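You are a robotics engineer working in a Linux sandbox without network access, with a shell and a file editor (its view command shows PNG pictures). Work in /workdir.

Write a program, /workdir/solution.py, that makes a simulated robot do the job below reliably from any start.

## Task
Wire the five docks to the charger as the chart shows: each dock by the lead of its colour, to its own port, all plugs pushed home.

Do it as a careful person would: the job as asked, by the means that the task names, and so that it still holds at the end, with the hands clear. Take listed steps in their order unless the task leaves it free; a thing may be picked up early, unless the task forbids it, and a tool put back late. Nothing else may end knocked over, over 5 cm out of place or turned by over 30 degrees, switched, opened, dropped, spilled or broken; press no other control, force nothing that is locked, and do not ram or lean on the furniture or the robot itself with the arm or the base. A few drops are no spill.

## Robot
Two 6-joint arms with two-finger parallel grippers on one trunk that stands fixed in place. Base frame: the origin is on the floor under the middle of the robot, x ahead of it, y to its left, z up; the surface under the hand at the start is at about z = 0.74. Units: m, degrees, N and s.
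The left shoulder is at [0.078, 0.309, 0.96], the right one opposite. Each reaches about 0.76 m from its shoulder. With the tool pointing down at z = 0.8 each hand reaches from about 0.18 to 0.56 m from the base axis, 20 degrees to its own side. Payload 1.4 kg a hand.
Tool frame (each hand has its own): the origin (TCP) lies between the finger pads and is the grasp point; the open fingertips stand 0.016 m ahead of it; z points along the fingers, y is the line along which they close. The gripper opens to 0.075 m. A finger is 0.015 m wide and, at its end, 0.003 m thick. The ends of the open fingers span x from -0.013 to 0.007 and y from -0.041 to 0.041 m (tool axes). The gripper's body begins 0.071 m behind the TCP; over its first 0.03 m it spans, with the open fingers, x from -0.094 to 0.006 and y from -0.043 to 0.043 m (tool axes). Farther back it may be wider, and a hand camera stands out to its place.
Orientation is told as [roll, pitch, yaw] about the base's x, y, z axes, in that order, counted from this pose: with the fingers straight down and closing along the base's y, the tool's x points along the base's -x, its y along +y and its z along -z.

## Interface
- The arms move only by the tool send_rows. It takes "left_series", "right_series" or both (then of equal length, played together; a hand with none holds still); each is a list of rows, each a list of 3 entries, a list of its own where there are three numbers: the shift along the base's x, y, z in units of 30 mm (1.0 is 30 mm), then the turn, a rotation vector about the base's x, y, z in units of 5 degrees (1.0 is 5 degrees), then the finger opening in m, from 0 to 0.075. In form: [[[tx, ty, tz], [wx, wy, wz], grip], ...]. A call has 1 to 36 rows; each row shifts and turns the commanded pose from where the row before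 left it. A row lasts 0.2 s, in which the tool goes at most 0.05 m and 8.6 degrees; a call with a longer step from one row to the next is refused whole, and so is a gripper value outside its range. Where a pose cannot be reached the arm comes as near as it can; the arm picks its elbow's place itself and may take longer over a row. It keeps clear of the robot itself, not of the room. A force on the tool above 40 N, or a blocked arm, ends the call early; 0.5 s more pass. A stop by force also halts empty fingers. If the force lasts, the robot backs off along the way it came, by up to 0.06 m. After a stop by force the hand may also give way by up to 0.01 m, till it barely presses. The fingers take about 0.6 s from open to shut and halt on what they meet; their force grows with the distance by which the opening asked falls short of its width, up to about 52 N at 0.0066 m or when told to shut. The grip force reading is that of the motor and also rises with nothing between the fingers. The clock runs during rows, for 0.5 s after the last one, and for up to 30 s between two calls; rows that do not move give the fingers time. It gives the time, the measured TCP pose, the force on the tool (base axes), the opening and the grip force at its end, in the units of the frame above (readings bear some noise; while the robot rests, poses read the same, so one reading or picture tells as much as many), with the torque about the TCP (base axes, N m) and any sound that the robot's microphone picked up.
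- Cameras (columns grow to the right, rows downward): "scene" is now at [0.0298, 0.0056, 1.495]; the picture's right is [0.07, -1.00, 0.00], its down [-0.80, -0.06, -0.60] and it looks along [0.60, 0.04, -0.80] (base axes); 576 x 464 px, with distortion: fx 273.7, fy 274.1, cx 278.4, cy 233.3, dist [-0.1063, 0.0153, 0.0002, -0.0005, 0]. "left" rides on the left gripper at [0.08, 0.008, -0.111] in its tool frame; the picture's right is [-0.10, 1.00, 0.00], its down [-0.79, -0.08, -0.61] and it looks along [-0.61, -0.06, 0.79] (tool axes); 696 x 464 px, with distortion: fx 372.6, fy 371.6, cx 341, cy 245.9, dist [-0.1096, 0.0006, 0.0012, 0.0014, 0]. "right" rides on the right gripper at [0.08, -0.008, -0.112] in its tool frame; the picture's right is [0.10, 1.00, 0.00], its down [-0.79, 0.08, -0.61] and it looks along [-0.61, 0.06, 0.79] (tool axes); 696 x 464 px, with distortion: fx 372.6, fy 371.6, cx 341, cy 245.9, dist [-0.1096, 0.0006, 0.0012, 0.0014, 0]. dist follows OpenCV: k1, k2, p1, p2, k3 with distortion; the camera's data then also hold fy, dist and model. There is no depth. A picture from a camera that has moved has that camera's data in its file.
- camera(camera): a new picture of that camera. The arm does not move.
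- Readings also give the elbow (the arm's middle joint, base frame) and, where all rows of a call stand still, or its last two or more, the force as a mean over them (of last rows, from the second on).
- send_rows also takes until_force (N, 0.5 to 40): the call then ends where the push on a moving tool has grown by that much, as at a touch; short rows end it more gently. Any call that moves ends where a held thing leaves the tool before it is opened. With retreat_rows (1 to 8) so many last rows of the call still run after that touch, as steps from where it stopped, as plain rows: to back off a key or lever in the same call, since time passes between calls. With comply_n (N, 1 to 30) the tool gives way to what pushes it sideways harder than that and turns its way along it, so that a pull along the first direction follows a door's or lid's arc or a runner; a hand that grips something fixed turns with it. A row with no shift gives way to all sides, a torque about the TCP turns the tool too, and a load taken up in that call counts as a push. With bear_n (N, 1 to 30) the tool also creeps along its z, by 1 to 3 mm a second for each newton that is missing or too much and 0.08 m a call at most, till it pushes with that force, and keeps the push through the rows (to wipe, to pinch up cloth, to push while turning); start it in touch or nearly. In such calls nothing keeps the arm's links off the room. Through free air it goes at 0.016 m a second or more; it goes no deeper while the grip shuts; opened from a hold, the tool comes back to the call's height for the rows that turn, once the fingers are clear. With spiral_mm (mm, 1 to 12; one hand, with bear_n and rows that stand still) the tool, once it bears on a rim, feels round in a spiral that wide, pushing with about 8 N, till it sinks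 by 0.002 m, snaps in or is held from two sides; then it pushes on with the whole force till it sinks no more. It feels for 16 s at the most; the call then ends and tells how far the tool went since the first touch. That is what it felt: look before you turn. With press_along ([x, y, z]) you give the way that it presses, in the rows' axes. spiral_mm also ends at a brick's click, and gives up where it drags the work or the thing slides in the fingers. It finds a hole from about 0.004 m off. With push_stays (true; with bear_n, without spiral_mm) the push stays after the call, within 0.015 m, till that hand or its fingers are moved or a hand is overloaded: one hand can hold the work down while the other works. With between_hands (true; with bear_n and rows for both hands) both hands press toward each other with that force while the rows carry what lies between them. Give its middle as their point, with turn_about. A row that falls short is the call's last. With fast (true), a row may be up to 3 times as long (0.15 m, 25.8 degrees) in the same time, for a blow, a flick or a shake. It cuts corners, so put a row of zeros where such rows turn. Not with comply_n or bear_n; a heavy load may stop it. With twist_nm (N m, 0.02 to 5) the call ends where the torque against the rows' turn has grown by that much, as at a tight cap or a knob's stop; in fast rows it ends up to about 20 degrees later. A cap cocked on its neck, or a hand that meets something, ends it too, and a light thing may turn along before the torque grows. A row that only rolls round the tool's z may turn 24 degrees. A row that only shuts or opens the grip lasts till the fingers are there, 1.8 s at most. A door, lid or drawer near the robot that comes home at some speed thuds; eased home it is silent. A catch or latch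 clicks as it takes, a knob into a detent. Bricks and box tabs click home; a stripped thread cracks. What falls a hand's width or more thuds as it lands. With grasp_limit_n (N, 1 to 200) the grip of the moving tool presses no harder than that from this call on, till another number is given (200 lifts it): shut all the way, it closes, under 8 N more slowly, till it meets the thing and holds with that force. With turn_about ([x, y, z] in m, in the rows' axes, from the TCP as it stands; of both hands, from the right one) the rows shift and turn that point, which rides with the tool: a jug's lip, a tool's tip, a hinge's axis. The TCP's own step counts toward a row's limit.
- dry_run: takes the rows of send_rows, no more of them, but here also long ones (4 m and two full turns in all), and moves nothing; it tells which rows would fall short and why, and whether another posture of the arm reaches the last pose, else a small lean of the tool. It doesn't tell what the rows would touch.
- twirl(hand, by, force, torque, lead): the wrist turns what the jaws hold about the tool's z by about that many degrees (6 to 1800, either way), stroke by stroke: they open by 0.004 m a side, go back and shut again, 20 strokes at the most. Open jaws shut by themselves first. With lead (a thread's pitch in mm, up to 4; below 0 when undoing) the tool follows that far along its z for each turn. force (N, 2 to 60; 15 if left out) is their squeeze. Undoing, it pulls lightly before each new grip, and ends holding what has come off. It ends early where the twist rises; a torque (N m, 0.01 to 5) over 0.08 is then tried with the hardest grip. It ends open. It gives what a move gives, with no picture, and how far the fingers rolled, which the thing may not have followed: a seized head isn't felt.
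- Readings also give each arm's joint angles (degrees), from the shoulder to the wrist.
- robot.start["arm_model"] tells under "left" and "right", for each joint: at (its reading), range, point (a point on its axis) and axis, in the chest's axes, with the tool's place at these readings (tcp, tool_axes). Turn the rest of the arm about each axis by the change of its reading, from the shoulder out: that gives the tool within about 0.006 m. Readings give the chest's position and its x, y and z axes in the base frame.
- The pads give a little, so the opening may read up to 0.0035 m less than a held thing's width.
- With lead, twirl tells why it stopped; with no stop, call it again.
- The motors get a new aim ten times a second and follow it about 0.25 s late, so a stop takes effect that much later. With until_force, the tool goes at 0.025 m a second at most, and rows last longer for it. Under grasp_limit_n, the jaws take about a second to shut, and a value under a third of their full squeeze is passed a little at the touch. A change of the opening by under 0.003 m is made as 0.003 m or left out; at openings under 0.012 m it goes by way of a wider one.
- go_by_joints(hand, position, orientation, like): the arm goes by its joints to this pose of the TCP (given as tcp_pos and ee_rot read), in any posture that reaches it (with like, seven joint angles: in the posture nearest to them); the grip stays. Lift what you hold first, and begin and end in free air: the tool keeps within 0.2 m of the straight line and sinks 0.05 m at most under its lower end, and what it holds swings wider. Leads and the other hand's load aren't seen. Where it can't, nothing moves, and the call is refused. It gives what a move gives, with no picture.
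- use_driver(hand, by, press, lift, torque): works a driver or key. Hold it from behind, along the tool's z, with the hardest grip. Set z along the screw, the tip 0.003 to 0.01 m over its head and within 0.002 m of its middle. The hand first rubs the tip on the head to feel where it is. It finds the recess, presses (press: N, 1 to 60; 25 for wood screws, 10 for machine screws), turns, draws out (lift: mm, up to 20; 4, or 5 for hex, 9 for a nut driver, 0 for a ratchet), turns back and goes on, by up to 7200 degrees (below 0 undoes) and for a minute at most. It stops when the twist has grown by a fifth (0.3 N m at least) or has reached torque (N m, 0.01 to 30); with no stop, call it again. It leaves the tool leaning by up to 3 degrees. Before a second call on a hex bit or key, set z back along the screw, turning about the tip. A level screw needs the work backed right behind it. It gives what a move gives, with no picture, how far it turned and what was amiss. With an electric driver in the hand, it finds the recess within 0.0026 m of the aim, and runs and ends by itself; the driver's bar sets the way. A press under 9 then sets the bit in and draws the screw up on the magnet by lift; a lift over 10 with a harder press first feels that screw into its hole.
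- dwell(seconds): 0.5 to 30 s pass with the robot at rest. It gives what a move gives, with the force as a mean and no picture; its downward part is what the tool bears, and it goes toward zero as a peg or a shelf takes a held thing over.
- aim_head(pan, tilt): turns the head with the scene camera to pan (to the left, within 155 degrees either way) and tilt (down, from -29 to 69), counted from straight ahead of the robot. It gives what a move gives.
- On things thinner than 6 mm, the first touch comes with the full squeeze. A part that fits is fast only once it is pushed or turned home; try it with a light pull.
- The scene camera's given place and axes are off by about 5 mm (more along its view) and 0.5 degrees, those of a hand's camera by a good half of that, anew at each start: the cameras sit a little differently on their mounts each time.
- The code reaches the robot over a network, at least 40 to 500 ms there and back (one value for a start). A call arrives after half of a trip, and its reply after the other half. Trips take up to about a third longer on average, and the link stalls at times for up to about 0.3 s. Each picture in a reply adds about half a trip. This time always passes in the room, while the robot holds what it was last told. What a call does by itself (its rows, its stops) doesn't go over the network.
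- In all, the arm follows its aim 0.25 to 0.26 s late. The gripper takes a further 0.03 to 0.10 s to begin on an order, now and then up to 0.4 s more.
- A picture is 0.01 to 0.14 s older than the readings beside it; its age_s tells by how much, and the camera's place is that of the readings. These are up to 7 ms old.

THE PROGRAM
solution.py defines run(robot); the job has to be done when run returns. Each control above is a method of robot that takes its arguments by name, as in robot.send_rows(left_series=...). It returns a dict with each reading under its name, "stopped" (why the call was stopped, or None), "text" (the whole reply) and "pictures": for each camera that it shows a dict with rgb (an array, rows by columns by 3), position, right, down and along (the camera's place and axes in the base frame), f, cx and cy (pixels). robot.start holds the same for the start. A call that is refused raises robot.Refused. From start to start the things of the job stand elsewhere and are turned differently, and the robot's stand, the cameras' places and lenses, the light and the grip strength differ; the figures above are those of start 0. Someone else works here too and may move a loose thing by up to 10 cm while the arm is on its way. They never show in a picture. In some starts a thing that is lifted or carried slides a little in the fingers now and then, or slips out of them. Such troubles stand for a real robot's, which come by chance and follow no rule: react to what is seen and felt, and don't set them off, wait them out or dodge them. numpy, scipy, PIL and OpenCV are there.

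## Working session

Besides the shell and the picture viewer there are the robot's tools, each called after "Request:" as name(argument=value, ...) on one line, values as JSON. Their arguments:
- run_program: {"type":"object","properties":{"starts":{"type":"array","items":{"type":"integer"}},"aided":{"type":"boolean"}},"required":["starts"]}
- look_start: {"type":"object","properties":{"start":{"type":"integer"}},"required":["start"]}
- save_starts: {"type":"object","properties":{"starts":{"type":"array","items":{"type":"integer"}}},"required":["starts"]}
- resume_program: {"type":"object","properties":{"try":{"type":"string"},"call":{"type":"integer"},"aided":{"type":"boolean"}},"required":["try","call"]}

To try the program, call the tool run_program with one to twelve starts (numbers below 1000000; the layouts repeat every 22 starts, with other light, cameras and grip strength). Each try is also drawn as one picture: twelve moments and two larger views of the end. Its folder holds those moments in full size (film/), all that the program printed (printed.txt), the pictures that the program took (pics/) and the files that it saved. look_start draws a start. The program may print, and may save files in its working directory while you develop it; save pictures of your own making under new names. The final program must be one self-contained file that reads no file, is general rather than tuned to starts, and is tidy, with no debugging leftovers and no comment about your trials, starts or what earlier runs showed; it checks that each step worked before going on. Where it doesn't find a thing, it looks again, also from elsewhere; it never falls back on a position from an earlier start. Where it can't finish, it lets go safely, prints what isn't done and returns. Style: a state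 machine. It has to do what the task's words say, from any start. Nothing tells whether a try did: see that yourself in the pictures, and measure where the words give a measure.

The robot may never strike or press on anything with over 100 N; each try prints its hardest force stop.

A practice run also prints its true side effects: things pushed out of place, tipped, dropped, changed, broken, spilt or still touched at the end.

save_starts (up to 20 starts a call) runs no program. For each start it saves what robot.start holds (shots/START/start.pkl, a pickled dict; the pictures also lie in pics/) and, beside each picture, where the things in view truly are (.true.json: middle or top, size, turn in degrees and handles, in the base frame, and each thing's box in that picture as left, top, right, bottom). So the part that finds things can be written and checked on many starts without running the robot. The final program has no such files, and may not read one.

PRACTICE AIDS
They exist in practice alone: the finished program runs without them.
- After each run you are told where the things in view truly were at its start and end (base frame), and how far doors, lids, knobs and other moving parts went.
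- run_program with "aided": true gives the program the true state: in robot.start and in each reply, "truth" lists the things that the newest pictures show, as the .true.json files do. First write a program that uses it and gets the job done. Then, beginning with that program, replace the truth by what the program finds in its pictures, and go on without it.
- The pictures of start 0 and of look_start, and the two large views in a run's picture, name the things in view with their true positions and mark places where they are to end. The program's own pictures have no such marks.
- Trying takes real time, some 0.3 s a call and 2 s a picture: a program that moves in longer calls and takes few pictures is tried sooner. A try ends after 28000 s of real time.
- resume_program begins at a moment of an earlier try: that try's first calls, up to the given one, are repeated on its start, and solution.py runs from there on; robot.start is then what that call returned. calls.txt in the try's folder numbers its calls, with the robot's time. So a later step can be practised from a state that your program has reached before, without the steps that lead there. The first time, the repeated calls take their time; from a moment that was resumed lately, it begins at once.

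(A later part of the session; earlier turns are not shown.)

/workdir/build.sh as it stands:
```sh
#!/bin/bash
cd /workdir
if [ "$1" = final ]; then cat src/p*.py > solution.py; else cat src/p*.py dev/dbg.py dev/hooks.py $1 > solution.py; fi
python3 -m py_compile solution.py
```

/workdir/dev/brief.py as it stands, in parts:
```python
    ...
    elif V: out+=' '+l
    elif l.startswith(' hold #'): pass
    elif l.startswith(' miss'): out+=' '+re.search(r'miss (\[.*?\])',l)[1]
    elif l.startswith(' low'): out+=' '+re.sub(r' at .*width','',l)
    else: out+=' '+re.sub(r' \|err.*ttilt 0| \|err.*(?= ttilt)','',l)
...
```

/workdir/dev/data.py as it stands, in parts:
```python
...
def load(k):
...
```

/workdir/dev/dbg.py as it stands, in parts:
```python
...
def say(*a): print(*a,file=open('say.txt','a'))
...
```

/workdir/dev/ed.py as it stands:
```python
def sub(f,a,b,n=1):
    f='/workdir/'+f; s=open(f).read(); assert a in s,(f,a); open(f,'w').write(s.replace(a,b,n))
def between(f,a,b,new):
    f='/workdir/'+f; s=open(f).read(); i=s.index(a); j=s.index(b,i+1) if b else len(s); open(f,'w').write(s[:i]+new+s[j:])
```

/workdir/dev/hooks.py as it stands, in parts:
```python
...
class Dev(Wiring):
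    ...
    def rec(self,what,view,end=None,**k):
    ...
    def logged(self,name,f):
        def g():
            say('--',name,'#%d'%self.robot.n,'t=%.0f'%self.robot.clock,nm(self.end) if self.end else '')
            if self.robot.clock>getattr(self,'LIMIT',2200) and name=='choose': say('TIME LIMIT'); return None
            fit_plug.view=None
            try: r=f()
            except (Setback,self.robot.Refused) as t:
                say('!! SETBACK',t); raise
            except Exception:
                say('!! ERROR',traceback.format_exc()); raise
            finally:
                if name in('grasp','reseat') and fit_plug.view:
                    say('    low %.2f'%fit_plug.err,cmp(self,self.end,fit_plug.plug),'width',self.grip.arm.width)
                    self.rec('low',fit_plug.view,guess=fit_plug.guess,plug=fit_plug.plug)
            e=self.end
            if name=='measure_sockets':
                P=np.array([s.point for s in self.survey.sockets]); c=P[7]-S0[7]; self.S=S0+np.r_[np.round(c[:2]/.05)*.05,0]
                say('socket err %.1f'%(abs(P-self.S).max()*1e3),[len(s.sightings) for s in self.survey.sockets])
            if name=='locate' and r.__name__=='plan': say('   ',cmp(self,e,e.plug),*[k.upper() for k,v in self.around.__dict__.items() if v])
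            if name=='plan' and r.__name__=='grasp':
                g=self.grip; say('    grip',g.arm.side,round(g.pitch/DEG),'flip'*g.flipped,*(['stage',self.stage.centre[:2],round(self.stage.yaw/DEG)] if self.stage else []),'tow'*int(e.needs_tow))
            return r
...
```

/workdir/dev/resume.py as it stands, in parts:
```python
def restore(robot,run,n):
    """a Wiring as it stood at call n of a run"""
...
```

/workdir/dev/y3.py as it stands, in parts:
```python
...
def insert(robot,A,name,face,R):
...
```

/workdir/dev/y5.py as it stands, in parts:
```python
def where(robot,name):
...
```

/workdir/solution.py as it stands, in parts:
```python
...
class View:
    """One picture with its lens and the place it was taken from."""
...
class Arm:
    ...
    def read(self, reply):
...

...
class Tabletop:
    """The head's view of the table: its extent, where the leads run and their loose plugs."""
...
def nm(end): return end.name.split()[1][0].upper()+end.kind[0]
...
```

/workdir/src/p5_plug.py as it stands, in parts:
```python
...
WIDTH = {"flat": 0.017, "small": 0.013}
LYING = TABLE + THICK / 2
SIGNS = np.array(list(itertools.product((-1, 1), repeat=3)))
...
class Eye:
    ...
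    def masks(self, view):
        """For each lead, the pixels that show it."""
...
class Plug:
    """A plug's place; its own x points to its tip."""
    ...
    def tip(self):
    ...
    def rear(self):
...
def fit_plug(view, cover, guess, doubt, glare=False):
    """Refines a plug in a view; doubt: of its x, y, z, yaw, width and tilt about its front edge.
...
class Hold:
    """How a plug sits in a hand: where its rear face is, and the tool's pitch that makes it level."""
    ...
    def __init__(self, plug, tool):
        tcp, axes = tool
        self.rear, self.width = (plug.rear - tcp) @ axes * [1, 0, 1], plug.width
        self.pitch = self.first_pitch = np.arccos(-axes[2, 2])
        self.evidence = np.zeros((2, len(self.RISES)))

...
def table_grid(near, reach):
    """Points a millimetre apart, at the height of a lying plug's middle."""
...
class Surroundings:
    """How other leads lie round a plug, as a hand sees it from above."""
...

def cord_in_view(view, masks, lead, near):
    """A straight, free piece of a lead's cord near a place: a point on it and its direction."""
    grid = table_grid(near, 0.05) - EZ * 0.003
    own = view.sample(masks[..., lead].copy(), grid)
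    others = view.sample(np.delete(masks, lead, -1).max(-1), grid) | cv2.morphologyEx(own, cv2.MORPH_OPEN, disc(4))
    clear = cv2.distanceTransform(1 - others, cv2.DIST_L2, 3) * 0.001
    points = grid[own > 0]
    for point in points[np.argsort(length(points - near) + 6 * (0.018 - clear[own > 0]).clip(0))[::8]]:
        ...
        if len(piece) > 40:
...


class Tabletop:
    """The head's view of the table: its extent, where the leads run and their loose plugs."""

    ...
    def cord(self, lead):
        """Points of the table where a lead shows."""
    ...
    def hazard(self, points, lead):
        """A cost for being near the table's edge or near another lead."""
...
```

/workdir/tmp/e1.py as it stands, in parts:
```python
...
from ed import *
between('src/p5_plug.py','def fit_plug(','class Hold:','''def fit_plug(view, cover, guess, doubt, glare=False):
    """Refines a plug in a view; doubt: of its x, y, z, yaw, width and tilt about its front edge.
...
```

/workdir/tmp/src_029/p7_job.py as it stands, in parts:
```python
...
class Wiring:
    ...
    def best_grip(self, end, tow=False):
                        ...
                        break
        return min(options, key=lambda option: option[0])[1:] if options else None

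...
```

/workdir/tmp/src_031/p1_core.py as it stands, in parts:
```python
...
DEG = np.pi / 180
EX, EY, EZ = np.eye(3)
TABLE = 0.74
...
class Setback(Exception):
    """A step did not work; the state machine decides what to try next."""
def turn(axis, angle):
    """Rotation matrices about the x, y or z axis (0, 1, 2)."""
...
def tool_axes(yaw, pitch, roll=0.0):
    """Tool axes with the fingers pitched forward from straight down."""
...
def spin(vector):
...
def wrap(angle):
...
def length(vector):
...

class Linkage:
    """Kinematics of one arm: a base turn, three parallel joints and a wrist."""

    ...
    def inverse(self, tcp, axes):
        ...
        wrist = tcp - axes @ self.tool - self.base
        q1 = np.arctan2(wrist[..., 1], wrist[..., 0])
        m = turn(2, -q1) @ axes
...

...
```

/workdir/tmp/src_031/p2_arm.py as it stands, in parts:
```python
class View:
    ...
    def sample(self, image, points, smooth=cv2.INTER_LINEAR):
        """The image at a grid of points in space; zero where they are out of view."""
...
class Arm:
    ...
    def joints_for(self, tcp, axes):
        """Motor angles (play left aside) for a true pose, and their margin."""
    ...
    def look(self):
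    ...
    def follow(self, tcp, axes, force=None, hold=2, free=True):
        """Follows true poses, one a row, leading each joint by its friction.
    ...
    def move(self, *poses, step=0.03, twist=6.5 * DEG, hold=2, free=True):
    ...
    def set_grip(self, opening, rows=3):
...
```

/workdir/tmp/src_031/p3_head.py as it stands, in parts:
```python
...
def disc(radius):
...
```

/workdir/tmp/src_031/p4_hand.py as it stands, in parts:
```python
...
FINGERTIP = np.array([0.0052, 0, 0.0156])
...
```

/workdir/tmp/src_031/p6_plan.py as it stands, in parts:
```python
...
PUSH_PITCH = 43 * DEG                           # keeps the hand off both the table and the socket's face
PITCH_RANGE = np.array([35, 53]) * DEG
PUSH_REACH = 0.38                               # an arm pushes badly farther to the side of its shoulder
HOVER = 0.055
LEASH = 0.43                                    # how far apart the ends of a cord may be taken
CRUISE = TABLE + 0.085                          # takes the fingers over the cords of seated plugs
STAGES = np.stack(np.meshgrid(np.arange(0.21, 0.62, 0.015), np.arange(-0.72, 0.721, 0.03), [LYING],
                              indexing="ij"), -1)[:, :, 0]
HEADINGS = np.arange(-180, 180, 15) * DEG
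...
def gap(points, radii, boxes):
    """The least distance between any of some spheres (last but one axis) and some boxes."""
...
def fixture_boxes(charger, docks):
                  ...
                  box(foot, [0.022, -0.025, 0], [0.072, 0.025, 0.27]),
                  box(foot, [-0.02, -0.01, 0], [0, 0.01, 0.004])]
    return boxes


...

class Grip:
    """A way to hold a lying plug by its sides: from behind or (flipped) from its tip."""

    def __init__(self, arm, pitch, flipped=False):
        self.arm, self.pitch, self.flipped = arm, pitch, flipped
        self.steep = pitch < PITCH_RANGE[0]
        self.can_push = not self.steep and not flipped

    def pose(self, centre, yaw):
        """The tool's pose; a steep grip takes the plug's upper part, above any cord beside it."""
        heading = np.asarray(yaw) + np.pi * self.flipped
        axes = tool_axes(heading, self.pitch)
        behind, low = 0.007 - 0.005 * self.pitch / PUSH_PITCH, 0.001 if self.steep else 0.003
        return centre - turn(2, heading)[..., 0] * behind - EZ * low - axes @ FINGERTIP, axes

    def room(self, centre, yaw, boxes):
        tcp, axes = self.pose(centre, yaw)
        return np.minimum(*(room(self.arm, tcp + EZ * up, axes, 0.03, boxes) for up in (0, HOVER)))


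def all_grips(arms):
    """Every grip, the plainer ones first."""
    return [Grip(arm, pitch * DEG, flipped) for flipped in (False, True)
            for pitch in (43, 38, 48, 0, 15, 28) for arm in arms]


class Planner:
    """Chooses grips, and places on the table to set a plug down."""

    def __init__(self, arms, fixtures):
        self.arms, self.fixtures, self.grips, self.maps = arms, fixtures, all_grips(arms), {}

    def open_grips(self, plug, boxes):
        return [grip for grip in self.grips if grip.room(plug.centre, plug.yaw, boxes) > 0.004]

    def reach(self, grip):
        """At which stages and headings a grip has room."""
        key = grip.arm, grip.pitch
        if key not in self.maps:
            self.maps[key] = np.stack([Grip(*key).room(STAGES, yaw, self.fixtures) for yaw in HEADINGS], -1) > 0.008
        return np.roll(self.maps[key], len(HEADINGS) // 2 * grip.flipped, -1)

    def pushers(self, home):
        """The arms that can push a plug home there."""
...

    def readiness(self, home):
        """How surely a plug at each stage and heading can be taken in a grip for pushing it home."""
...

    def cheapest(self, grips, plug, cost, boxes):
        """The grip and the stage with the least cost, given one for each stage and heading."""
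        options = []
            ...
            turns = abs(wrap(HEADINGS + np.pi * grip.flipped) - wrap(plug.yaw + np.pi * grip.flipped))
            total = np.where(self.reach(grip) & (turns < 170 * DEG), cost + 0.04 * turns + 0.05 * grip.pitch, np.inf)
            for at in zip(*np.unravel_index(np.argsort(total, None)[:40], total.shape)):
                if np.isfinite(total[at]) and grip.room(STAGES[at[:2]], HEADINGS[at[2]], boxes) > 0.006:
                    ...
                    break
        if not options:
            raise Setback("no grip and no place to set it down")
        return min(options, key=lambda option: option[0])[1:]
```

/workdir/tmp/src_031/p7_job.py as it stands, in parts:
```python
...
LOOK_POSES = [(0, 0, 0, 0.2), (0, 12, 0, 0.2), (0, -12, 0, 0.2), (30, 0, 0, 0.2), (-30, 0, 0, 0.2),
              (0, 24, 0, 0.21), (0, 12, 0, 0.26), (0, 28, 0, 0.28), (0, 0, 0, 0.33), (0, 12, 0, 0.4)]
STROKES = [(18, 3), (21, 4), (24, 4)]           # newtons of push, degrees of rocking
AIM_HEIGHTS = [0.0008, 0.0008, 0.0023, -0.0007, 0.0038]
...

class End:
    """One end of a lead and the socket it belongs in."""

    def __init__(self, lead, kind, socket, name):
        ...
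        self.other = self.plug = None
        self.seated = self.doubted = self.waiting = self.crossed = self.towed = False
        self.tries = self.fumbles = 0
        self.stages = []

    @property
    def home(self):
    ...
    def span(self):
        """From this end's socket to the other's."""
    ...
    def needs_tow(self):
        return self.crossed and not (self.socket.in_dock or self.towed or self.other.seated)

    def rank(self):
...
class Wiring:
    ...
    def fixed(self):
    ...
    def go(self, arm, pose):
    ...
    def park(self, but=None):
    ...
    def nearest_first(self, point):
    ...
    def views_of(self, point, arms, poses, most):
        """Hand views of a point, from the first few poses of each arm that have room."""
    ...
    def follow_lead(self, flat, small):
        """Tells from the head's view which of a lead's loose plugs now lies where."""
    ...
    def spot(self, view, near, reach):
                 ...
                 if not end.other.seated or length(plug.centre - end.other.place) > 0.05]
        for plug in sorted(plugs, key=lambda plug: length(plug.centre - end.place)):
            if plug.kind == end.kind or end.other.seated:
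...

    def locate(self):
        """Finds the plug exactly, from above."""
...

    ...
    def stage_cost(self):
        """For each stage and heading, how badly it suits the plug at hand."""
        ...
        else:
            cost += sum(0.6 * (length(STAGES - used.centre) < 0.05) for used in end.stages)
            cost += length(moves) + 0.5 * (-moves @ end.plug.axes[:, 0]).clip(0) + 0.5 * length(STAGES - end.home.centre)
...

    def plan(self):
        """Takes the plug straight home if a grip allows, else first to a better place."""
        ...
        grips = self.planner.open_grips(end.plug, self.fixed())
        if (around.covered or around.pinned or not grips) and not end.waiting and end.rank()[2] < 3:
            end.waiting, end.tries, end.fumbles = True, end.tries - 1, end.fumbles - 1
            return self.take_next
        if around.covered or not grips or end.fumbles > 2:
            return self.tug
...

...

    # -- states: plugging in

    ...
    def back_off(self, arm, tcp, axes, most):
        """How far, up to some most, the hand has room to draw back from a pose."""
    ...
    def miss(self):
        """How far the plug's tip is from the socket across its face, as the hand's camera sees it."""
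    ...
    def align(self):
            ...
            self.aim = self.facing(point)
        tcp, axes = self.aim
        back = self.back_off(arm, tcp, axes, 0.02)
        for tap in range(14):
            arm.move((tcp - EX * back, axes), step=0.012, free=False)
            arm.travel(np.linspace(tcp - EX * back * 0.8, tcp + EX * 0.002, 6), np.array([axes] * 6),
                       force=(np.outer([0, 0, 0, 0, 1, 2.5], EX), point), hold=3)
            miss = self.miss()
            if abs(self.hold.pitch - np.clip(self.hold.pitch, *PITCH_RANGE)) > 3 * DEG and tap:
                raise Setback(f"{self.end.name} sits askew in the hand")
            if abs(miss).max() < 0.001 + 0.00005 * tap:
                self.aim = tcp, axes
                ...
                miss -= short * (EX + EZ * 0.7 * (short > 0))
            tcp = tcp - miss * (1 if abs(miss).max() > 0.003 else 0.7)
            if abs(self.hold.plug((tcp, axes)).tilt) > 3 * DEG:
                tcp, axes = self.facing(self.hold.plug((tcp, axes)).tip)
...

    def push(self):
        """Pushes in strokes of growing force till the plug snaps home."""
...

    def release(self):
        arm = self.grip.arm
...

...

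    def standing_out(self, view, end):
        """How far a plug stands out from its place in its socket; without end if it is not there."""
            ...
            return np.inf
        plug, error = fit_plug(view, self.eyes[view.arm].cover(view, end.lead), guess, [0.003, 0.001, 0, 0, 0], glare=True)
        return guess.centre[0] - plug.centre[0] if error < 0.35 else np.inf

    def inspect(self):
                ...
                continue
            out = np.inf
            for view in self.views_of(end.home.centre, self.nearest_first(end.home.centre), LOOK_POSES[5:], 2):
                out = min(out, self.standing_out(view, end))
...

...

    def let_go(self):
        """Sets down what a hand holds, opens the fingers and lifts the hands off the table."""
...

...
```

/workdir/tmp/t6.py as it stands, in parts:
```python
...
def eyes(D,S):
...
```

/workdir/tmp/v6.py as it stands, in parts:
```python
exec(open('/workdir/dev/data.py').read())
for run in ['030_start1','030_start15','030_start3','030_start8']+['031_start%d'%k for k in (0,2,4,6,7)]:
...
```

```bash
cd /workdir && cat > tmp/e2.py <<'E'
import sys; sys.path.insert(0,'/workdir/dev')
from ed import *
J='src/p7_job.py'; P='src/p6_plan.py'; G='src/p5_plug.py'
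sub('src/p1_core.py','''class Linkage:''','''def bearing(vector):
    return np.arctan2(vector[..., 1], vector[..., 0])


class Linkage:''')
sub('src/p1_core.py','q1 = np.arctan2(wrist[..., 1], wrist[..., 0])','q1 = bearing(wrist)')
# ---- plugs
between(G,'def cord_in_view(','class Tabletop:','''def cord_pieces(view, masks, lead, near):
    """Straight pieces of a lead's cord round a place, each with its distance from any other lead or plug."""
    grid = table_grid(near, 0.16) - EZ * 0.003
    own = view.sample(masks[..., lead].copy(), grid)
    others = view.sample(np.delete(masks, lead, -1).max(-1), grid) | cv2.morphologyEx(own, cv2.MORPH_OPEN, disc(4))
    clear = cv2.distanceTransform(1 - others, cv2.DIST_L2, 3) * 0.001
    points = grid[own > 0]
    for point, free in zip(points[::25], clear[own > 0][::25]):
        piece = points[length(points - point) < 0.014]
        if len(piece) > 40 and free > 0.005:
            _, spread, directions = np.linalg.svd(piece - piece.mean(0), full_matrices=False)
            if spread[1] < 0.27 * spread[0]:
                yield Plug(piece.mean(0), bearing(directions[0]), 0.004), free


''')
sub(G,'''        self.pitch = self.first_pitch = np.arccos(-axes[2, 2])
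''','''        self.pitch = self.first_pitch = np.arccos(-axes[2, 2]) - plug.tilt
''')
sub(G,'''LYING = TABLE''','''FELT = {"flat": 0.016, "small": 0.012, "on its side": 0.01}     # the opening that reads in a grip
LYING = TABLE''')
# ---- planning
sub(P,'[0, 0.01, 0.004])]','[0, 0.01, 0.009])]')
between(P,'    def pose(self, centre, yaw):','def all_grips','''    def pose(self, centre, yaw, tilt=0.0):
        """The tool's pose; a steep grip takes the plug's upper part, above any cord beside it."""
        frame = turn(2, yaw) @ turn(1, -tilt) @ turn(2, np.pi * self.flipped)
        axes = frame @ tool_axes(0, self.pitch)
        behind, low = 0.007 - 0.005 * self.pitch / PUSH_PITCH, 0.001 if self.steep else 0.003
        return centre - frame @ [behind, 0, low] - axes @ FINGERTIP, axes

    def room(self, centre, yaw, boxes, tilt=0.0):
        tcp, axes = self.pose(centre, yaw, tilt)
        return np.minimum(*(room(self.arm, tcp + EZ * up, axes, 0.03, boxes) for up in (0, HOVER)))


''')
sub(P,'(43, 38, 48, 0, 15, 28)','(43, 38, 48, 0, 15, 28, -12)')
sub(P,'0.05 * grip.pitch, np.inf)','0.05 * abs(grip.pitch), np.inf)')
sub(P,'''given one for each stage and heading."""''','''given one for each stage and heading; or None."""''')
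sub(P,'''        if not options:
            raise Setback("no grip and no place to set it down")
        return min(options, key=lambda option: option[0])[1:]''','''        return min(options, key=lambda option: option[0])[1:] if options else None''')
# ---- job
between(J,'STROKES =','class End:','''STROKES = [(18, 3), (25, 0), (29, 0), (33, 0), (22, 4), (36, 0)]    # newtons of push, degrees of rocking
AIM_HEIGHTS = [0.0008, 0.0023, -0.0007, 0.0008]
PROUD = 0.0016                                  # a plug that stands out farther is not home
MOST_TRIES = 16


''')
sub(J,'''        self.seated = self.doubted = self.waiting = self.crossed = self.towed = False
        self.tries = self.fumbles = 0
        self.stages = []
''','''        self.seated = self.doubted = self.waiting = self.crossed = self.told_apart = False
        self.tries = self.fumbles = self.rolls = 0
        self.stages, self.tows, self.tugs = [], [], []
''')
sub(J,'''        return self.crossed and not (self.socket.in_dock or self.towed or self.other.seated)
''','''        if not self.crossed or self.socket.in_dock or self.other.seated or len(self.tows) > 3:
            return False
        return not self.tows or (self.tows[-1] - self.place)[1] * np.sign(self.span[1]) > 0.08

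    def swap(self, plug):
        """What was taken for this end is the lead's other one."""
        self.plug, self.other.plug = self.other.plug, plug
        self.told_apart = self.other.told_apart = True
''')
between(J,'''        for plug in sorted(plugs, key=lambda plug: length(plug.centre - end.place)):''','''    def locate(self):''','''        plugs.sort(key=lambda plug: length(plug.centre - end.place))
        nearer = [plug for plug in plugs
                  if end.plug and length(plug.centre - end.place) < length(plug.centre - end.other.place)]
        for plug in plugs:
            if plug.kind == end.kind or end.other.seated or (end.told_apart and plug in nearer):
                end.plug, self.around = plug, Surroundings(view, eye.masks(view), end.lead, plug)
                return True
        if nearer:
            end.swap(nearer[0])
        return False

''')
between(J,'''            cost += sum(0.6 * (length(STAGES - used.centre)''','''    def plan(self):''','''            cost += sum(0.6 * (length(STAGES - used) < 0.05) for used in end.stages)
            cost += length(moves) + 2 * (-moves @ end.plug.axes[:, 0]).clip(0) + (0.33 - length(from_other)).clip(0)
            cost += 0.5 * length(STAGES - end.home.centre)
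        chord = bearing(end.place - other.place)
        bend = abs(wrap(end.plug.yaw - chord) + wrap(HEADINGS - end.plug.yaw) - wrap(bearing(from_other) - chord)[..., None])
        return (cost[..., None] + 1.5 * (1 - self.planner.readiness(end.home)) + 0.25 * (abs(HEADINGS) - 75 * DEG).clip(0)
                + 0.05 * bend + 3 * (bend - 100 * DEG).clip(0))

''')
between(J,'''        if around.covered or not grips or end.fumbles > 2:''','''    # -- states: plugging in''','''        if end.fumbles % 3 == 0 or (around.covered and end.fumbles % 3 == 1):
            return self.tug
        steep = [grip for grip in grips if grip.steep]
        direct = [grip for grip in grips if grip.can_push and grip.arm in self.planner.pushers(end.home)]
        awkward = around.flanked and len(end.stages) < 3 or end.fumbles > 1
        if direct and not end.needs_tow and not (steep and awkward):
            self.grip, self.stage = direct[0], None
            return self.grasp
        choice = self.planner.cheapest(steep or grips, end.plug, self.stage_cost(), self.fixed())
        if not choice:
            return self.tug
        self.grip, self.stage = choice
        return self.grasp

    def last_look(self, grip, guess):
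        """Fits a plug from just above it. A cord that arches lifts its rear, which shows from behind."""
        view = grip.arm.look()
        cover = self.eyes[grip.arm].cover(view, self.end.lead)
        along, up = (0.004, 0) if grip.pitch < 20 * DEG else (0.0003, 0.002)
        plug, error = fit_plug(view, cover, guess, [along, 0.005, up, 3 * DEG, 0.001, 0], glare=not grip.steep)
        if not grip.steep:
            tilted, less = fit_plug(view, cover, guess, [along, 0.005, up, 3 * DEG, 0.001, 8 * DEG])
            if tilted.rear[2] > guess.rear[2] + 0.0065 and less < error + 0.05:
                plug, error = tilted, less * 0.75
        if error > 0.3:
            raise Setback(f"{self.end.name} does not lie where it was seen")
        return plug

    def descend(self, arm, tcp, axes):
        """Lowers the open fingers round what they are to take, and shuts them."""
        arm.move((tcp + EZ * 0.015, axes), (tcp, axes), step=0.008, free=False)
        off = arm.pose[0] - tcp
        if length(off) > 0.003:
            arm.move((tcp - 0.8 * off, axes), step=0.008, free=False)
        if arm.pose[0][2] > tcp[2] + 0.0045:
            raise Setback(f"something is in the fingers' way at {self.end.name}")
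        arm.set_grip(0, 4)

    def take(self, grip, guess):
        end, arm = self.end, grip.arm
        self.park(but=arm)
        arm.grip = WIDTH[end.kind] + 0.012
        tcp, axes = grip.pose(guess.centre, guess.yaw)
        self.go(arm, (tcp + EZ * HOVER, axes))
        arm.move((tcp + EZ * 0.025, axes), step=0.015)
        plug = self.last_look(grip, guess)
        if plug.tilt and grip.room(plug.centre, plug.yaw, self.fixed(), plug.tilt) < 0.002:
            raise Setback(f"{end.name} lies nose down")
        tcp, axes = grip.pose(plug.centre, plug.yaw, plug.tilt)
        if plug.tilt:
            arm.move((tcp + EZ * 0.025, axes), step=0.015)
        self.descend(arm, tcp, axes)
        felt = next((name for name, width in FELT.items() if abs(arm.width - width) < 0.001), None)
        if felt == end.other.kind == guess.kind and not end.other.seated:
            end.swap(plug)
        if felt != end.kind and not (felt == "on its side" and self.stage):
            raise Setback(f"the fingers closed to {arm.width} m on {end.name}")
        end.plug, plug.width = plug, WIDTH[end.kind]
        self.grip, self.hold, self.taken, self.rounds = grip, Hold(plug, arm.pose), (arm, tcp, axes), 0

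    def lift(self):
        """Lifts what was taken; other plugs that lay under its cord may then come free."""
        arm, _, axes = self.taken
        arm.move((arm.pose[0] + EZ * 0.04, axes), step=0.015, free=False)
        for end in self.ends:
            end.waiting = False

    def grasp(self):
        self.take(self.grip, self.end.plug)
        self.lift()
        return self.set_aside if self.stage else self.carry

    def put_down(self, arm, tcp, axes, away=EZ):
        self.go(arm, (tcp + EZ * 0.04, axes))
        arm.move((tcp + EZ * 0.001, axes), step=0.012, free=False)
        self.taken = None
        arm.set_grip(arm.width + 0.016 * away[2])
        arm.move((tcp + away * HOVER, axes), step=0.02)

    def set_aside(self):
        """Puts the plug down at its stage; one that lay on its side is tipped over there."""
        end, arm, stage = self.end, self.grip.arm, self.stage
        tcp, axes = self.grip.pose(stage.centre, stage.yaw)
        ways = [(tcp, axes, EZ)]
        if arm.width < FELT["on its side"] + 0.001:
            end.rolls += 1
            for sense in np.array([-1, 1]) * (-1) ** end.rolls:
                roll = spin(stage.axes[:, 0] * sense * 55 * DEG)
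                rolled = stage.centre + EZ * 0.003 + roll @ (tcp - stage.centre), roll @ axes
                if min(room(arm, rolled[0] + up, rolled[1], 0.03, self.fixed()) for up in (0, EZ * 0.04, roll[:, 2] * HOVER)) > 0.004:
                    ways.append((*rolled, roll[:, 2]))
        towing = end.needs_tow
        self.put_down(arm, *ways[-1])
        end.plug, end.fumbles = stage, 0
        (end.tows if towing else end.stages).append(stage.centre)
        return self.choose if towing or end.tries >= MOST_TRIES else self.locate

    def plan_tug(self, view):
        """The piece of cord to pinch, the grip for it and where to draw it."""
        end = self.end

        def badness(found):
            point, free = found[0].centre, found[1]
            return (abs(length(point - end.place) - 0.07) + 6 * max(0.018 - free, 0)
                    + 10 * max(0.12 - length(point - end.other.place), 0)
                    + sum(0.2 * (length(point - tried) < 0.02) for tried in end.tugs))

        for piece, _ in sorted(cord_pieces(view, self.eyes[view.arm].masks(view), end.lead, end.place), key=badness):
            if piece.axes[:, 0] @ (end.place - piece.centre) < 0:
                piece.yaw = wrap(piece.yaw + np.pi)
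            to_plug = end.place - STAGES
            slack = max(length(piece.centre - end.other.place), 0.25) if end.other.seated else np.inf
            cost = (self.table.hazard(STAGES, end.lead) / 2 + length(STAGES - piece.centre)
                    + 5 * (length(end.place - piece.centre) + 0.08 - length(to_plug)).clip(0)
                    + 3 * (0.1 - gap(STAGES[..., None, :], 0, self.fixed())).clip(0)
                    + 20 * (length(STAGES - end.other.place) - slack).clip(0))
            cost = cost[..., None] + 0.1 * abs(wrap(HEADINGS - bearing(to_plug)[..., None]))
            grips = [grip for grip in self.planner.open_grips(piece, self.fixed()) if grip.steep]
            choice = self.planner.cheapest(grips, piece, cost, self.fixed())
            if choice:
                return piece, *choice
        return None

    def tug(self):
        """Draws a plug that cannot be seen or taken into the open, by its cord."""
        end = self.end
        if end.plug is None:
            raise Setback(f"neither {end.name} nor its cord shows")
        near = end.place - end.plug.axes[:, 0] * 0.04
        views = self.views_of(near, self.nearest_first(near), LOOK_POSES[6:] + LOOK_POSES[:6], 2)
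        piece, grip, stage = next(filter(None, map(self.plan_tug, views)), [None] * 3)
        if piece is None:
            raise Setback(f"no piece of the cord of {end.name} can be taken")
        end.tugs.append(piece.centre)
        arm = grip.arm
        self.park(but=arm)
        arm.grip = 0.022
        tcp, axes = grip.pose(piece.centre, piece.yaw)
        self.go(arm, (tcp + EZ * HOVER, axes))
        self.descend(arm, tcp, axes)
        if not 0.001 < arm.width < 0.006:
            raise Setback(f"the fingers closed to {arm.width} m on the cord of {end.name}")
        self.taken = arm, tcp, axes
        self.lift()
        self.put_down(arm, *grip.pose(stage.centre, stage.yaw))
        end.fumbles = 0
        return self.choose

''')
sub(J,'''        back = self.back_off(arm, tcp, axes, 0.02)
        for tap in range(14):
            arm.move((tcp - EX * back, axes), step=0.012, free=False)
''','''        back = self.back_off(arm, tcp, axes, 0.02)
        # Straight ahead of the shoulder the base joint hardly turns on the way in, and would
        # stick anywhere within its friction: a swerve brings it there always from one side.
        base = arm.joints_for(tcp, axes)[0][0]
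        swerve = EY * 0.011 * np.sign(base) * (abs(base) < 20 * DEG)
        for tap in range(14):
            arm.move((tcp - EX * back, axes), (tcp - EX * back + swerve, axes), (tcp - EX * back, axes),
                     step=0.007 if swerve.any() else 0.012, free=False)
''')
sub(J,'''            tcp = tcp - miss * (1 if abs(miss).max() > 0.003 else 0.7)
''','''            tcp = tcp - miss * np.where(miss * before < 0, 0.6, 1 if abs(miss).max() > 0.003 else 0.7)
            before = miss
''')
sub(J,'''        tcp, axes = self.aim
        back =''','''        (tcp, axes), before = self.aim, 0
        back =''')
between(J,'    def push(self):','    def release(self):','''    def stroke(self, force, rocking=0):
        """Pushes the plug along its socket once; tells if it snapped."""
        arm, point, heard = self.grip.arm, self.end.socket.point, len(self.grip.arm.heard)
        tcp, axes = self.aim
        held = 6 if rocking else 4
        pushes = np.r_[np.linspace(0.25, 1, 8), np.ones(held), 0.7, 0.4, 0.1, 0] * force
        rocks = turn(1, np.r_[np.zeros(7), np.sin(np.arange(1, held + 1) * np.pi / 3), np.zeros(5)] * rocking * DEG)
        arm.follow(point + rocks @ (tcp - point) + EX * 0.006, rocks @ axes, (np.outer(pushes, EX), point), hold=0)
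        return any("snap" in sound for sound in arm.heard[heard:])

    def push(self):
        """Pushes in strokes of growing force till the plug snaps, then once more to its stop."""
        arm = self.grip.arm
        mouth = self.hold.plug(arm.pose).tip[0]
        for force, rocking in STROKES:
            if self.stroke(force, rocking):
                self.stroke(22)
                return self.release
            if abs(self.miss()).max() > 0.002 and self.hold.plug(arm.pose).tip[0] < mouth + 0.003:
                break
        self.rounds += 1
        if self.rounds < len(AIM_HEIGHTS):
            return self.align
        raise Setback(f"{self.end.name} does not snap home")

''')
sub(J,'''        plug, error = fit_plug(view, self.eyes[view.arm].cover(view, end.lead), guess, [0.003, 0.001, 0, 0, 0], glare=True)
''','''        plug, error = fit_plug(view, self.eyes[view.arm].cover(view, end.lead), guess,
                               [0.003, 0.001, 0, 3 * DEG, 0.0005, 5 * DEG])
''')
between(J,'''            out = np.inf
''','''    def let_go(self):''','''            outs = []
            for view in self.views_of(end.home.centre, self.nearest_first(end.home.centre), LOOK_POSES[5:], 2):
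                outs.append(self.standing_out(view, end))
                for near in self.ends:
                    if near is not end and near.doubted and near.seated and length(near.place - end.place) < 0.1:
                        near.doubted = self.standing_out(view, near) > PROUD / 2
                if outs[0] < PROUD / 2 or len(outs) == 2:
                    break
            out = np.mean([out for out in outs if np.isfinite(out)] or np.inf)
            end.doubted, end.seated = False, end.seated and out < PROUD
            if not end.seated:
                print(f"{end.name} is not home")
                if out < 0.012 and end.tries < MOST_TRIES:
                    self.end, end.plug = end, Plug(end.home.centre - EX * out, 0, WIDTH[end.kind])
                    return self.reseat
        return self.choose

    def reseat(self):
        """Takes a plug that hangs in its socket and pushes it home from there, to be looked at again."""
        end = self.end
        end.tries += 1
        self.stage, self.inspected, end.doubted = None, False, True
        self.take(Grip(self.planner.pushers(end.home)[0], PUSH_PITCH), end.plug)
        _, tcp, axes = self.taken
        self.aim, self.taken = (tcp + EX * (end.socket.point[0] - end.plug.tip[0]), axes), None
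        any(self.stroke(force, rocking) for force, rocking in STROKES)
        self.stroke(22)
        return self.release

''')
sub('dev/hooks.py','''    def standing_out(self''','''    def descend(self,arm,tcp,axes):
        n=self.robot.n
        try: return Wiring.descend(self,arm,tcp,axes)
        finally: say('    land',((arm.pose[0]-tcp)*1e3).round(1),'fixed'*(self.robot.n-n>2))
    def last_look(self,grip,guess):
        p=None
        try:
            p=Wiring.last_look(self,grip,guess); return p
        finally:
            if p: fit_plug.plug=p
            if p and p.tilt: say('    NOSEDOWN %.0f'%(p.tilt/DEG))
    def plan_tug(self,view):
        r=Wiring.plan_tug(self,view); self.rec('top',view,near=self.end.place,reach=0.16)
        if r: say('    piece',r[0].centre[:2].round(3),r[1].arm.side,round(r[1].pitch/DEG),'to',r[2].centre[:2])
        return r
    def standing_out(self''')
sub('dev/brief.py','''    elif l.startswith(' hold #'): pass
''','''    elif l.startswith(' hold #'): pass
    elif l.startswith(' land') and 'fixed' not in l: pass
''')
E
python3 tmp/e2.py && ./build.sh && grep -n "moved()\|towed\|cord_in_view" src/*.py dev/hooks.py dev/resume.py
```

```text
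(no output)
```

```bash
cd /workdir && cat > tmp/e3.py <<'E'
import sys; sys.path.insert(0,'/workdir/dev')
from ed import *
J='src/p7_job.py'
sub(J,'self.tries = self.fumbles = self.rolls = 0','self.tries = self.fumbles = self.rolls = self.reseats = 0')
sub(J,'end.seated and out < PROUD','end.seated and out < PROUD * (2 if end.reseats else 1)')
sub(J,'if out < 0.012 and end.tries < MOST_TRIES:','if out < 0.012 and end.reseats < 3:')
sub(J,'''        end.tries += 1
        self.stage, self.inspected''','''        end.reseats += 1
        self.stage, self.inspected''')
E
python3 tmp/e3.py; ./build.sh dev/resume.py; cat > tmp/v8.py <<'E'
import os; os.chdir('/workdir/tmp')
exec(open('/workdir/solution.py').read())
def mkview(d,w):
    v=View.__new__(View); v.__dict__.update(d); v.rgb=cv2.imdecode(v.rgb,1); v.arm={a.side:a for a in w.arms}.get(v.arm); return v
def mk(d):
    p=Plug.__new__(Plug); p.__dict__.update(d); return p
def setup(run,n,name,seated):
    D=pickle.load(open(f'/workdir/runs/{run}/log.pkl','rb'))
    class R: start=D['start']; Refused=KeyError
    w=restore(R,run,n)
    for e in w.ends:
        if nm(e) in seated.split(): e.seated=True
    h=min((r for r in D['log'] if r['what']=='head'),key=lambda r:abs(r['n']-n))
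    w.table=Tabletop(mkview(h['view'],w),w.eyes['head'],w.fixed())
    for f,s in zip(w.ends[::2],w.ends[1::2]): w.follow_lead(f,s)
    t=min((r for r in D['log'] if r['what']=='top'),key=lambda r:abs(r['n']-n-2)); v=mkview(t['view'],w)
    w.end=w.by[name]; w.end.plug=mk(t['plug']); w.around=Surroundings(v,w.eyes[v.arm].masks(v),w.end.lead,w.end.plug); w.end.fumbles=1; w.end.waiting=True
    return w,v
if __name__=='__main__':
  for run,n,name,seated in [('031_start4',378,'Bf','Rs Ys Ps Rf Yf Pf Bs'),('031_start4',510,'Gf','Rs Ys Ps Rf Yf Pf Bs Bf Gs'),('031_start4',522,'Gf','Rs Ys Ps Rf Yf Pf Bs Bf Gs'),('031_start6',349,'Pf','Rs Ys Ps Rf Yf'),('031_start7',542,'Bf','Rs Ys Ps Rf Yf Pf Bs'),('031_start7',332,'Ps','Rs Ys'),('031_start4',152,'Gf','Rs Ys Ps'),('031_start6',500,'Gf','Rs Ys Ps Rf Yf Bs Bf Gs')]:
    w,v=setup(run,n,name,seated); t=time.time()
    r=w.plan(); print(run,name,w.end.plug.centre,round(w.end.plug.yaw/DEG),r.__name__,*( [w.grip.arm.side,round(w.grip.pitch/DEG),w.grip.flipped]+([w.stage.centre,round(w.stage.yaw/DEG)] if w.stage else []) if r.__name__=='grasp' else []))
    r=Wiring.plan_tug(w,v); print('    tug',r and (r[0].centre,round(r[0].yaw/DEG),r[1].arm.side,round(r[1].pitch/DEG),r[1].flipped,r[2].centre,round(r[2].yaw/DEG)),'%.1f s'%(time.time()-t))
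E
python3 tmp/v8.py
```

```text
031_start4 Bf [0.2721 0.665  0.7455] -177 grasp left -12 False [0.315  0.03   0.7455] -75
    tug (array([0.3634, 0.6612, 0.7425]), 162, 'left', 0, False, array([0.435 , 0.6   , 0.7455]), 150) 6.0 s
031_start4 Gf [0.1959 0.5913 0.7455] -171 grasp left 0 True [0.255  0.6    0.7455] 120
    tug (array([0.2305, 0.5961, 0.7425]), -167, 'left', 0, True, array([0.315 , 0.6   , 0.7455]), -180) 6.0 s
031_start4 Gf [0.2491 0.1219 0.7455] 179 grasp right -12 True [0.285  0.03   0.7455] -90
    tug (array([0.3169, 0.1355, 0.7425]), -135, 'left', 0, True, array([0.39  , 0.15  , 0.7455]), -165) 8.4 s
031_start6 Pf [0.5299 0.2047 0.7455] 72 tug
    tug None 5.6 s
031_start7 Bf [0.3051 0.3512 0.7455] 113 grasp left 0 False [0.315  0.51   0.7455] 75
    tug (array([0.3315, 0.287 , 0.7425]), 118, 'left', 0, True, array([0.405 , 0.24  , 0.7455]), 135) 5.4 s
031_start7 Ps [ 0.4882 -0.2078  0.7455] -85 tug
    tug (array([ 0.4836, -0.0968,  0.7425]), -103, 'right', 0, True, array([ 0.42  , -0.03  ,  0.7455]), -75) 2.8 s
031_start4 Gf [0.2357 0.0543 0.7455] 97 grasp left 0 True [0.24   0.6    0.7455] 0
    tug (array([ 0.2452, -0.0177,  0.7425]), 101, 'left', 0, True, array([ 0.3   , -0.09  ,  0.7455]), 105) 6.6 s
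031_start6 Gf [0.2973 0.5281 0.7455] 29 grasp left 0 False [0.315  0.54   0.7455] 75
    tug (array([0.236 , 0.4927, 0.7425]), 33, 'left', -12, False, array([0.3   , 0.36  , 0.7455]), 90) 3.5 s
```

```bash
cd /workdir && cat > tmp/e4.py <<'E'
import sys; sys.path.insert(0,'/workdir/dev')
from ed import *
J='src/p7_job.py'; P='src/p6_plan.py'
between(P,'class Grip:','    def pushers(self','''class Grip:
    """A way to hold a lying plug by its sides: from behind or (flipped) from its tip."""

    def __init__(self, arm, pitch, roll=0.0, flipped=False):
        self.arm, self.pitch, self.roll, self.flipped = arm, pitch, roll, flipped
        self.steep = pitch < PITCH_RANGE[0]
        self.can_push = not self.steep and not flipped

    def pose(self, centre, yaw, tilt=0.0):
        """The tool's pose; a steep grip takes the plug's upper part, above any cord beside it."""
        frame = turn(2, yaw) @ turn(1, -tilt) @ turn(2, np.pi * self.flipped)
        axes = frame @ tool_axes(0, self.pitch, self.roll)
        behind, low = 0.007 - 0.005 * self.pitch / PUSH_PITCH, 0.001 if self.steep else 0.003
        return centre - frame @ [behind, 0, low] - axes @ FINGERTIP, axes

    def room(self, centre, yaw, boxes, opening=0.03, tilt=0.0):
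        tcp, axes = self.pose(centre, yaw, tilt)
        return np.minimum(*(room(self.arm, tcp + EZ * up, axes, opening, boxes) for up in (0, HOVER)))

    def winding(self, centre, yaw):
        """The hand's yaw, counted on past a half turn as the arm's joints add up to it."""
        base = bearing(centre - self.arm.linkage.base)
        return base + wrap(yaw + np.pi * self.flipped - base)


class Planner:
    """Chooses grips, and places on the table to set a plug down."""

    def __init__(self, arms, fixtures):
        self.arms, self.fixtures, self.maps = arms, fixtures, {}

    def open_grips(self, plug, boxes):
        """The grips with room at a plug, the plainer ones first; failing those, grips that lean aside."""
        grips = []
        for pitches, rolls in (((43, 38, 48, 0, 15, 28, -12), (0,)), ((0, 15, 28), (-18, 18))):
            for flipped, pitch, roll, arm in itertools.product((False, True), pitches, rolls, self.arms):
                grip = Grip(arm, pitch * DEG, roll * DEG, flipped)
                if grip.room(plug.centre, plug.yaw, boxes, plug.width + SPREAD) > 0.004:
                    grips.append(grip)
            if grips:
                break
        return grips

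    def reach(self, grip):
        """At which stages and headings a grip has room."""
        key = grip.arm, grip.pitch, grip.roll
        if key not in self.maps:
            self.maps[key] = np.stack([Grip(*key).room(STAGES, yaw, self.fixtures) for yaw in HEADINGS], -1) > 0.008
        return np.roll(self.maps[key], len(HEADINGS) // 2 * grip.flipped, -1)

''')
between(P,'    def cheapest(self','            for at in zip(','''    def cheapest(self, grips, plug, anchor, cost, boxes):
        """The grip and the stage with the least cost, given one for each stage and heading; or None.

        A cord that is bent far round from its other end, the anchor, springs back or loops.
        """
        options, chord = [], bearing(plug.centre - anchor)
        unturned = wrap(plug.yaw - chord) - wrap(bearing(STAGES - anchor) - chord)[..., None]
        for grip in grips:
            turns = grip.winding(STAGES[..., None, :], HEADINGS) - grip.winding(plug.centre, plug.yaw)
            bend = abs(unturned + turns)
            total = cost + 0.04 * abs(turns) + 0.05 * (bend + abs(grip.pitch)) + 3 * (bend - 100 * DEG).clip(0)
            total = np.where(self.reach(grip) & (abs(turns) < 170 * DEG), total, np.inf)
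''')
sub(P,'''HOVER = 0.055
''','''HOVER = 0.055
SPREAD = 0.012                                  # how much wider than a thing the fingers open
''')
between(J,'''        chord = bearing(end.place - other.place)''','''    def plan(self):''','''        return cost[..., None] + 1.5 * (1 - self.planner.readiness(end.home)) + 0.25 * (abs(HEADINGS) - 75 * DEG).clip(0)

''')
sub(J,'steep or grips, end.plug, self','steep or grips, end.plug, end.other.place, self')
sub(J,'cheapest(grips, piece, cost','cheapest(grips, piece, end.other.place, cost')
sub(J,'arm.grip = WIDTH[end.kind] + 0.012','arm.grip = WIDTH[end.kind] + SPREAD')
sub(J,'arm.grip = 0.022','arm.grip = piece.width + SPREAD')
sub(J,'self.fixed(), plug.tilt) < 0.002','self.fixed(), arm.grip, plug.tilt) < 0.002')
sub('src/p5_plug.py','bearing(directions[0]), 0.004)','bearing(directions[0]), 0.007)')
sub(J,'if (around.covered or around.pinned or not grips) and','if (around.covered or around.pinned) and')
sub('dev/hooks.py',"'flip'*g.flipped,","'flip'*g.flipped,'roll%d'%(g.roll/DEG) if g.roll else '',")
E
python3 tmp/e4.py; ./build.sh dev/resume.py; sed -i "s/('031_start6',500,/('031_start2',92,'Ps','Rs'),('031_start6',267,'Bf','Rs Ys Ps Rf'),('031_start6',500,/; s/w.grip.flipped\]/w.grip.flipped,round(w.grip.roll\/DEG)]/" tmp/v8.py; python3 tmp/v8.py
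```

```text
031_start4 Bf [0.2721 0.665  0.7455] -177 grasp left -12 False 0 [0.285  0.6    0.7455] 90
    tug (array([0.3634, 0.6612, 0.7425]), 162, 'left', 0, False, array([0.435 , 0.6   , 0.7455]), 150) 4.7 s
031_start4 Gf [0.1959 0.5913 0.7455] -171 grasp left -12 False 0 [0.255  0.6    0.7455] 105
    tug (array([0.2305, 0.5961, 0.7425]), -167, 'left', 0, True, array([0.3   , 0.54  , 0.7455]), 150) 5.0 s
031_start4 Gf [0.2491 0.1219 0.7455] 179 grasp right -12 True 0 [0.285  0.03   0.7455] -90
    tug (array([0.3169, 0.1355, 0.7425]), -135, 'left', 0, True, array([0.39  , 0.15  , 0.7455]), -165) 7.4 s
031_start6 Pf [0.5299 0.2047 0.7455] 72 grasp left 15 False -18 [0.45   0.18   0.7455] 30
    tug (array([0.5138, 0.1574, 0.7425]), 69, 'left', 0, False, array([0.405 , 0.12  , 0.7455]), 45) 6.9 s
031_start7 Bf [0.3051 0.3512 0.7455] 113 grasp left 0 False 0 [0.315  0.51   0.7455] 75
    tug (array([0.3315, 0.287 , 0.7425]), 118, 'left', 0, True, array([0.405 , 0.24  , 0.7455]), -180) 4.4 s
031_start7 Ps [ 0.4882 -0.2078  0.7455] -85 grasp right 28 False 18 [ 0.39   -0.21    0.7455] -30
    tug (array([ 0.4813, -0.1395,  0.7425]), -80, 'right', 15, False, array([ 0.435 , -0.06  ,  0.7455]), -75) 3.7 s
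031_start4 Gf [0.2357 0.0543 0.7455] 97 grasp left 0 True 0 [0.24   0.6    0.7455] 120
    tug (array([ 0.2452, -0.0177,  0.7425]), 101, 'left', 0, True, array([ 0.3   , -0.09  ,  0.7455]), 105) 7.8 s
031_start2 Ps [ 0.5158 -0.1439  0.7455] -96 grasp left 28 False 18 [ 0.495  -0.09    0.7455] -30
    tug (array([ 0.5266, -0.0466,  0.7425]), -110, 'right', 15, True, array([0.465 , 0.03  , 0.7455]), -75) 5.6 s
031_start6 Bf [0.4839 0.143  0.7455] 73 grasp left 0 False -18 [0.345  0.57   0.7455] 75
    tug (array([0.4717, 0.1032, 0.7425]), 70, 'left', 0, True, array([0.39  , 0.06  , 0.7455]), 45) 12.6 s
031_start6 Gf [0.2973 0.5281 0.7455] 29 grasp left 0 False 0 [0.315  0.54   0.7455] 75
    tug (array([0.236 , 0.4927, 0.7425]), 33, 'left', -12, False, array([0.3   , 0.36  , 0.7455]), 90) 3.5 s
```

```bash
cd /workdir && ./build.sh
```

```text
(no output)
```

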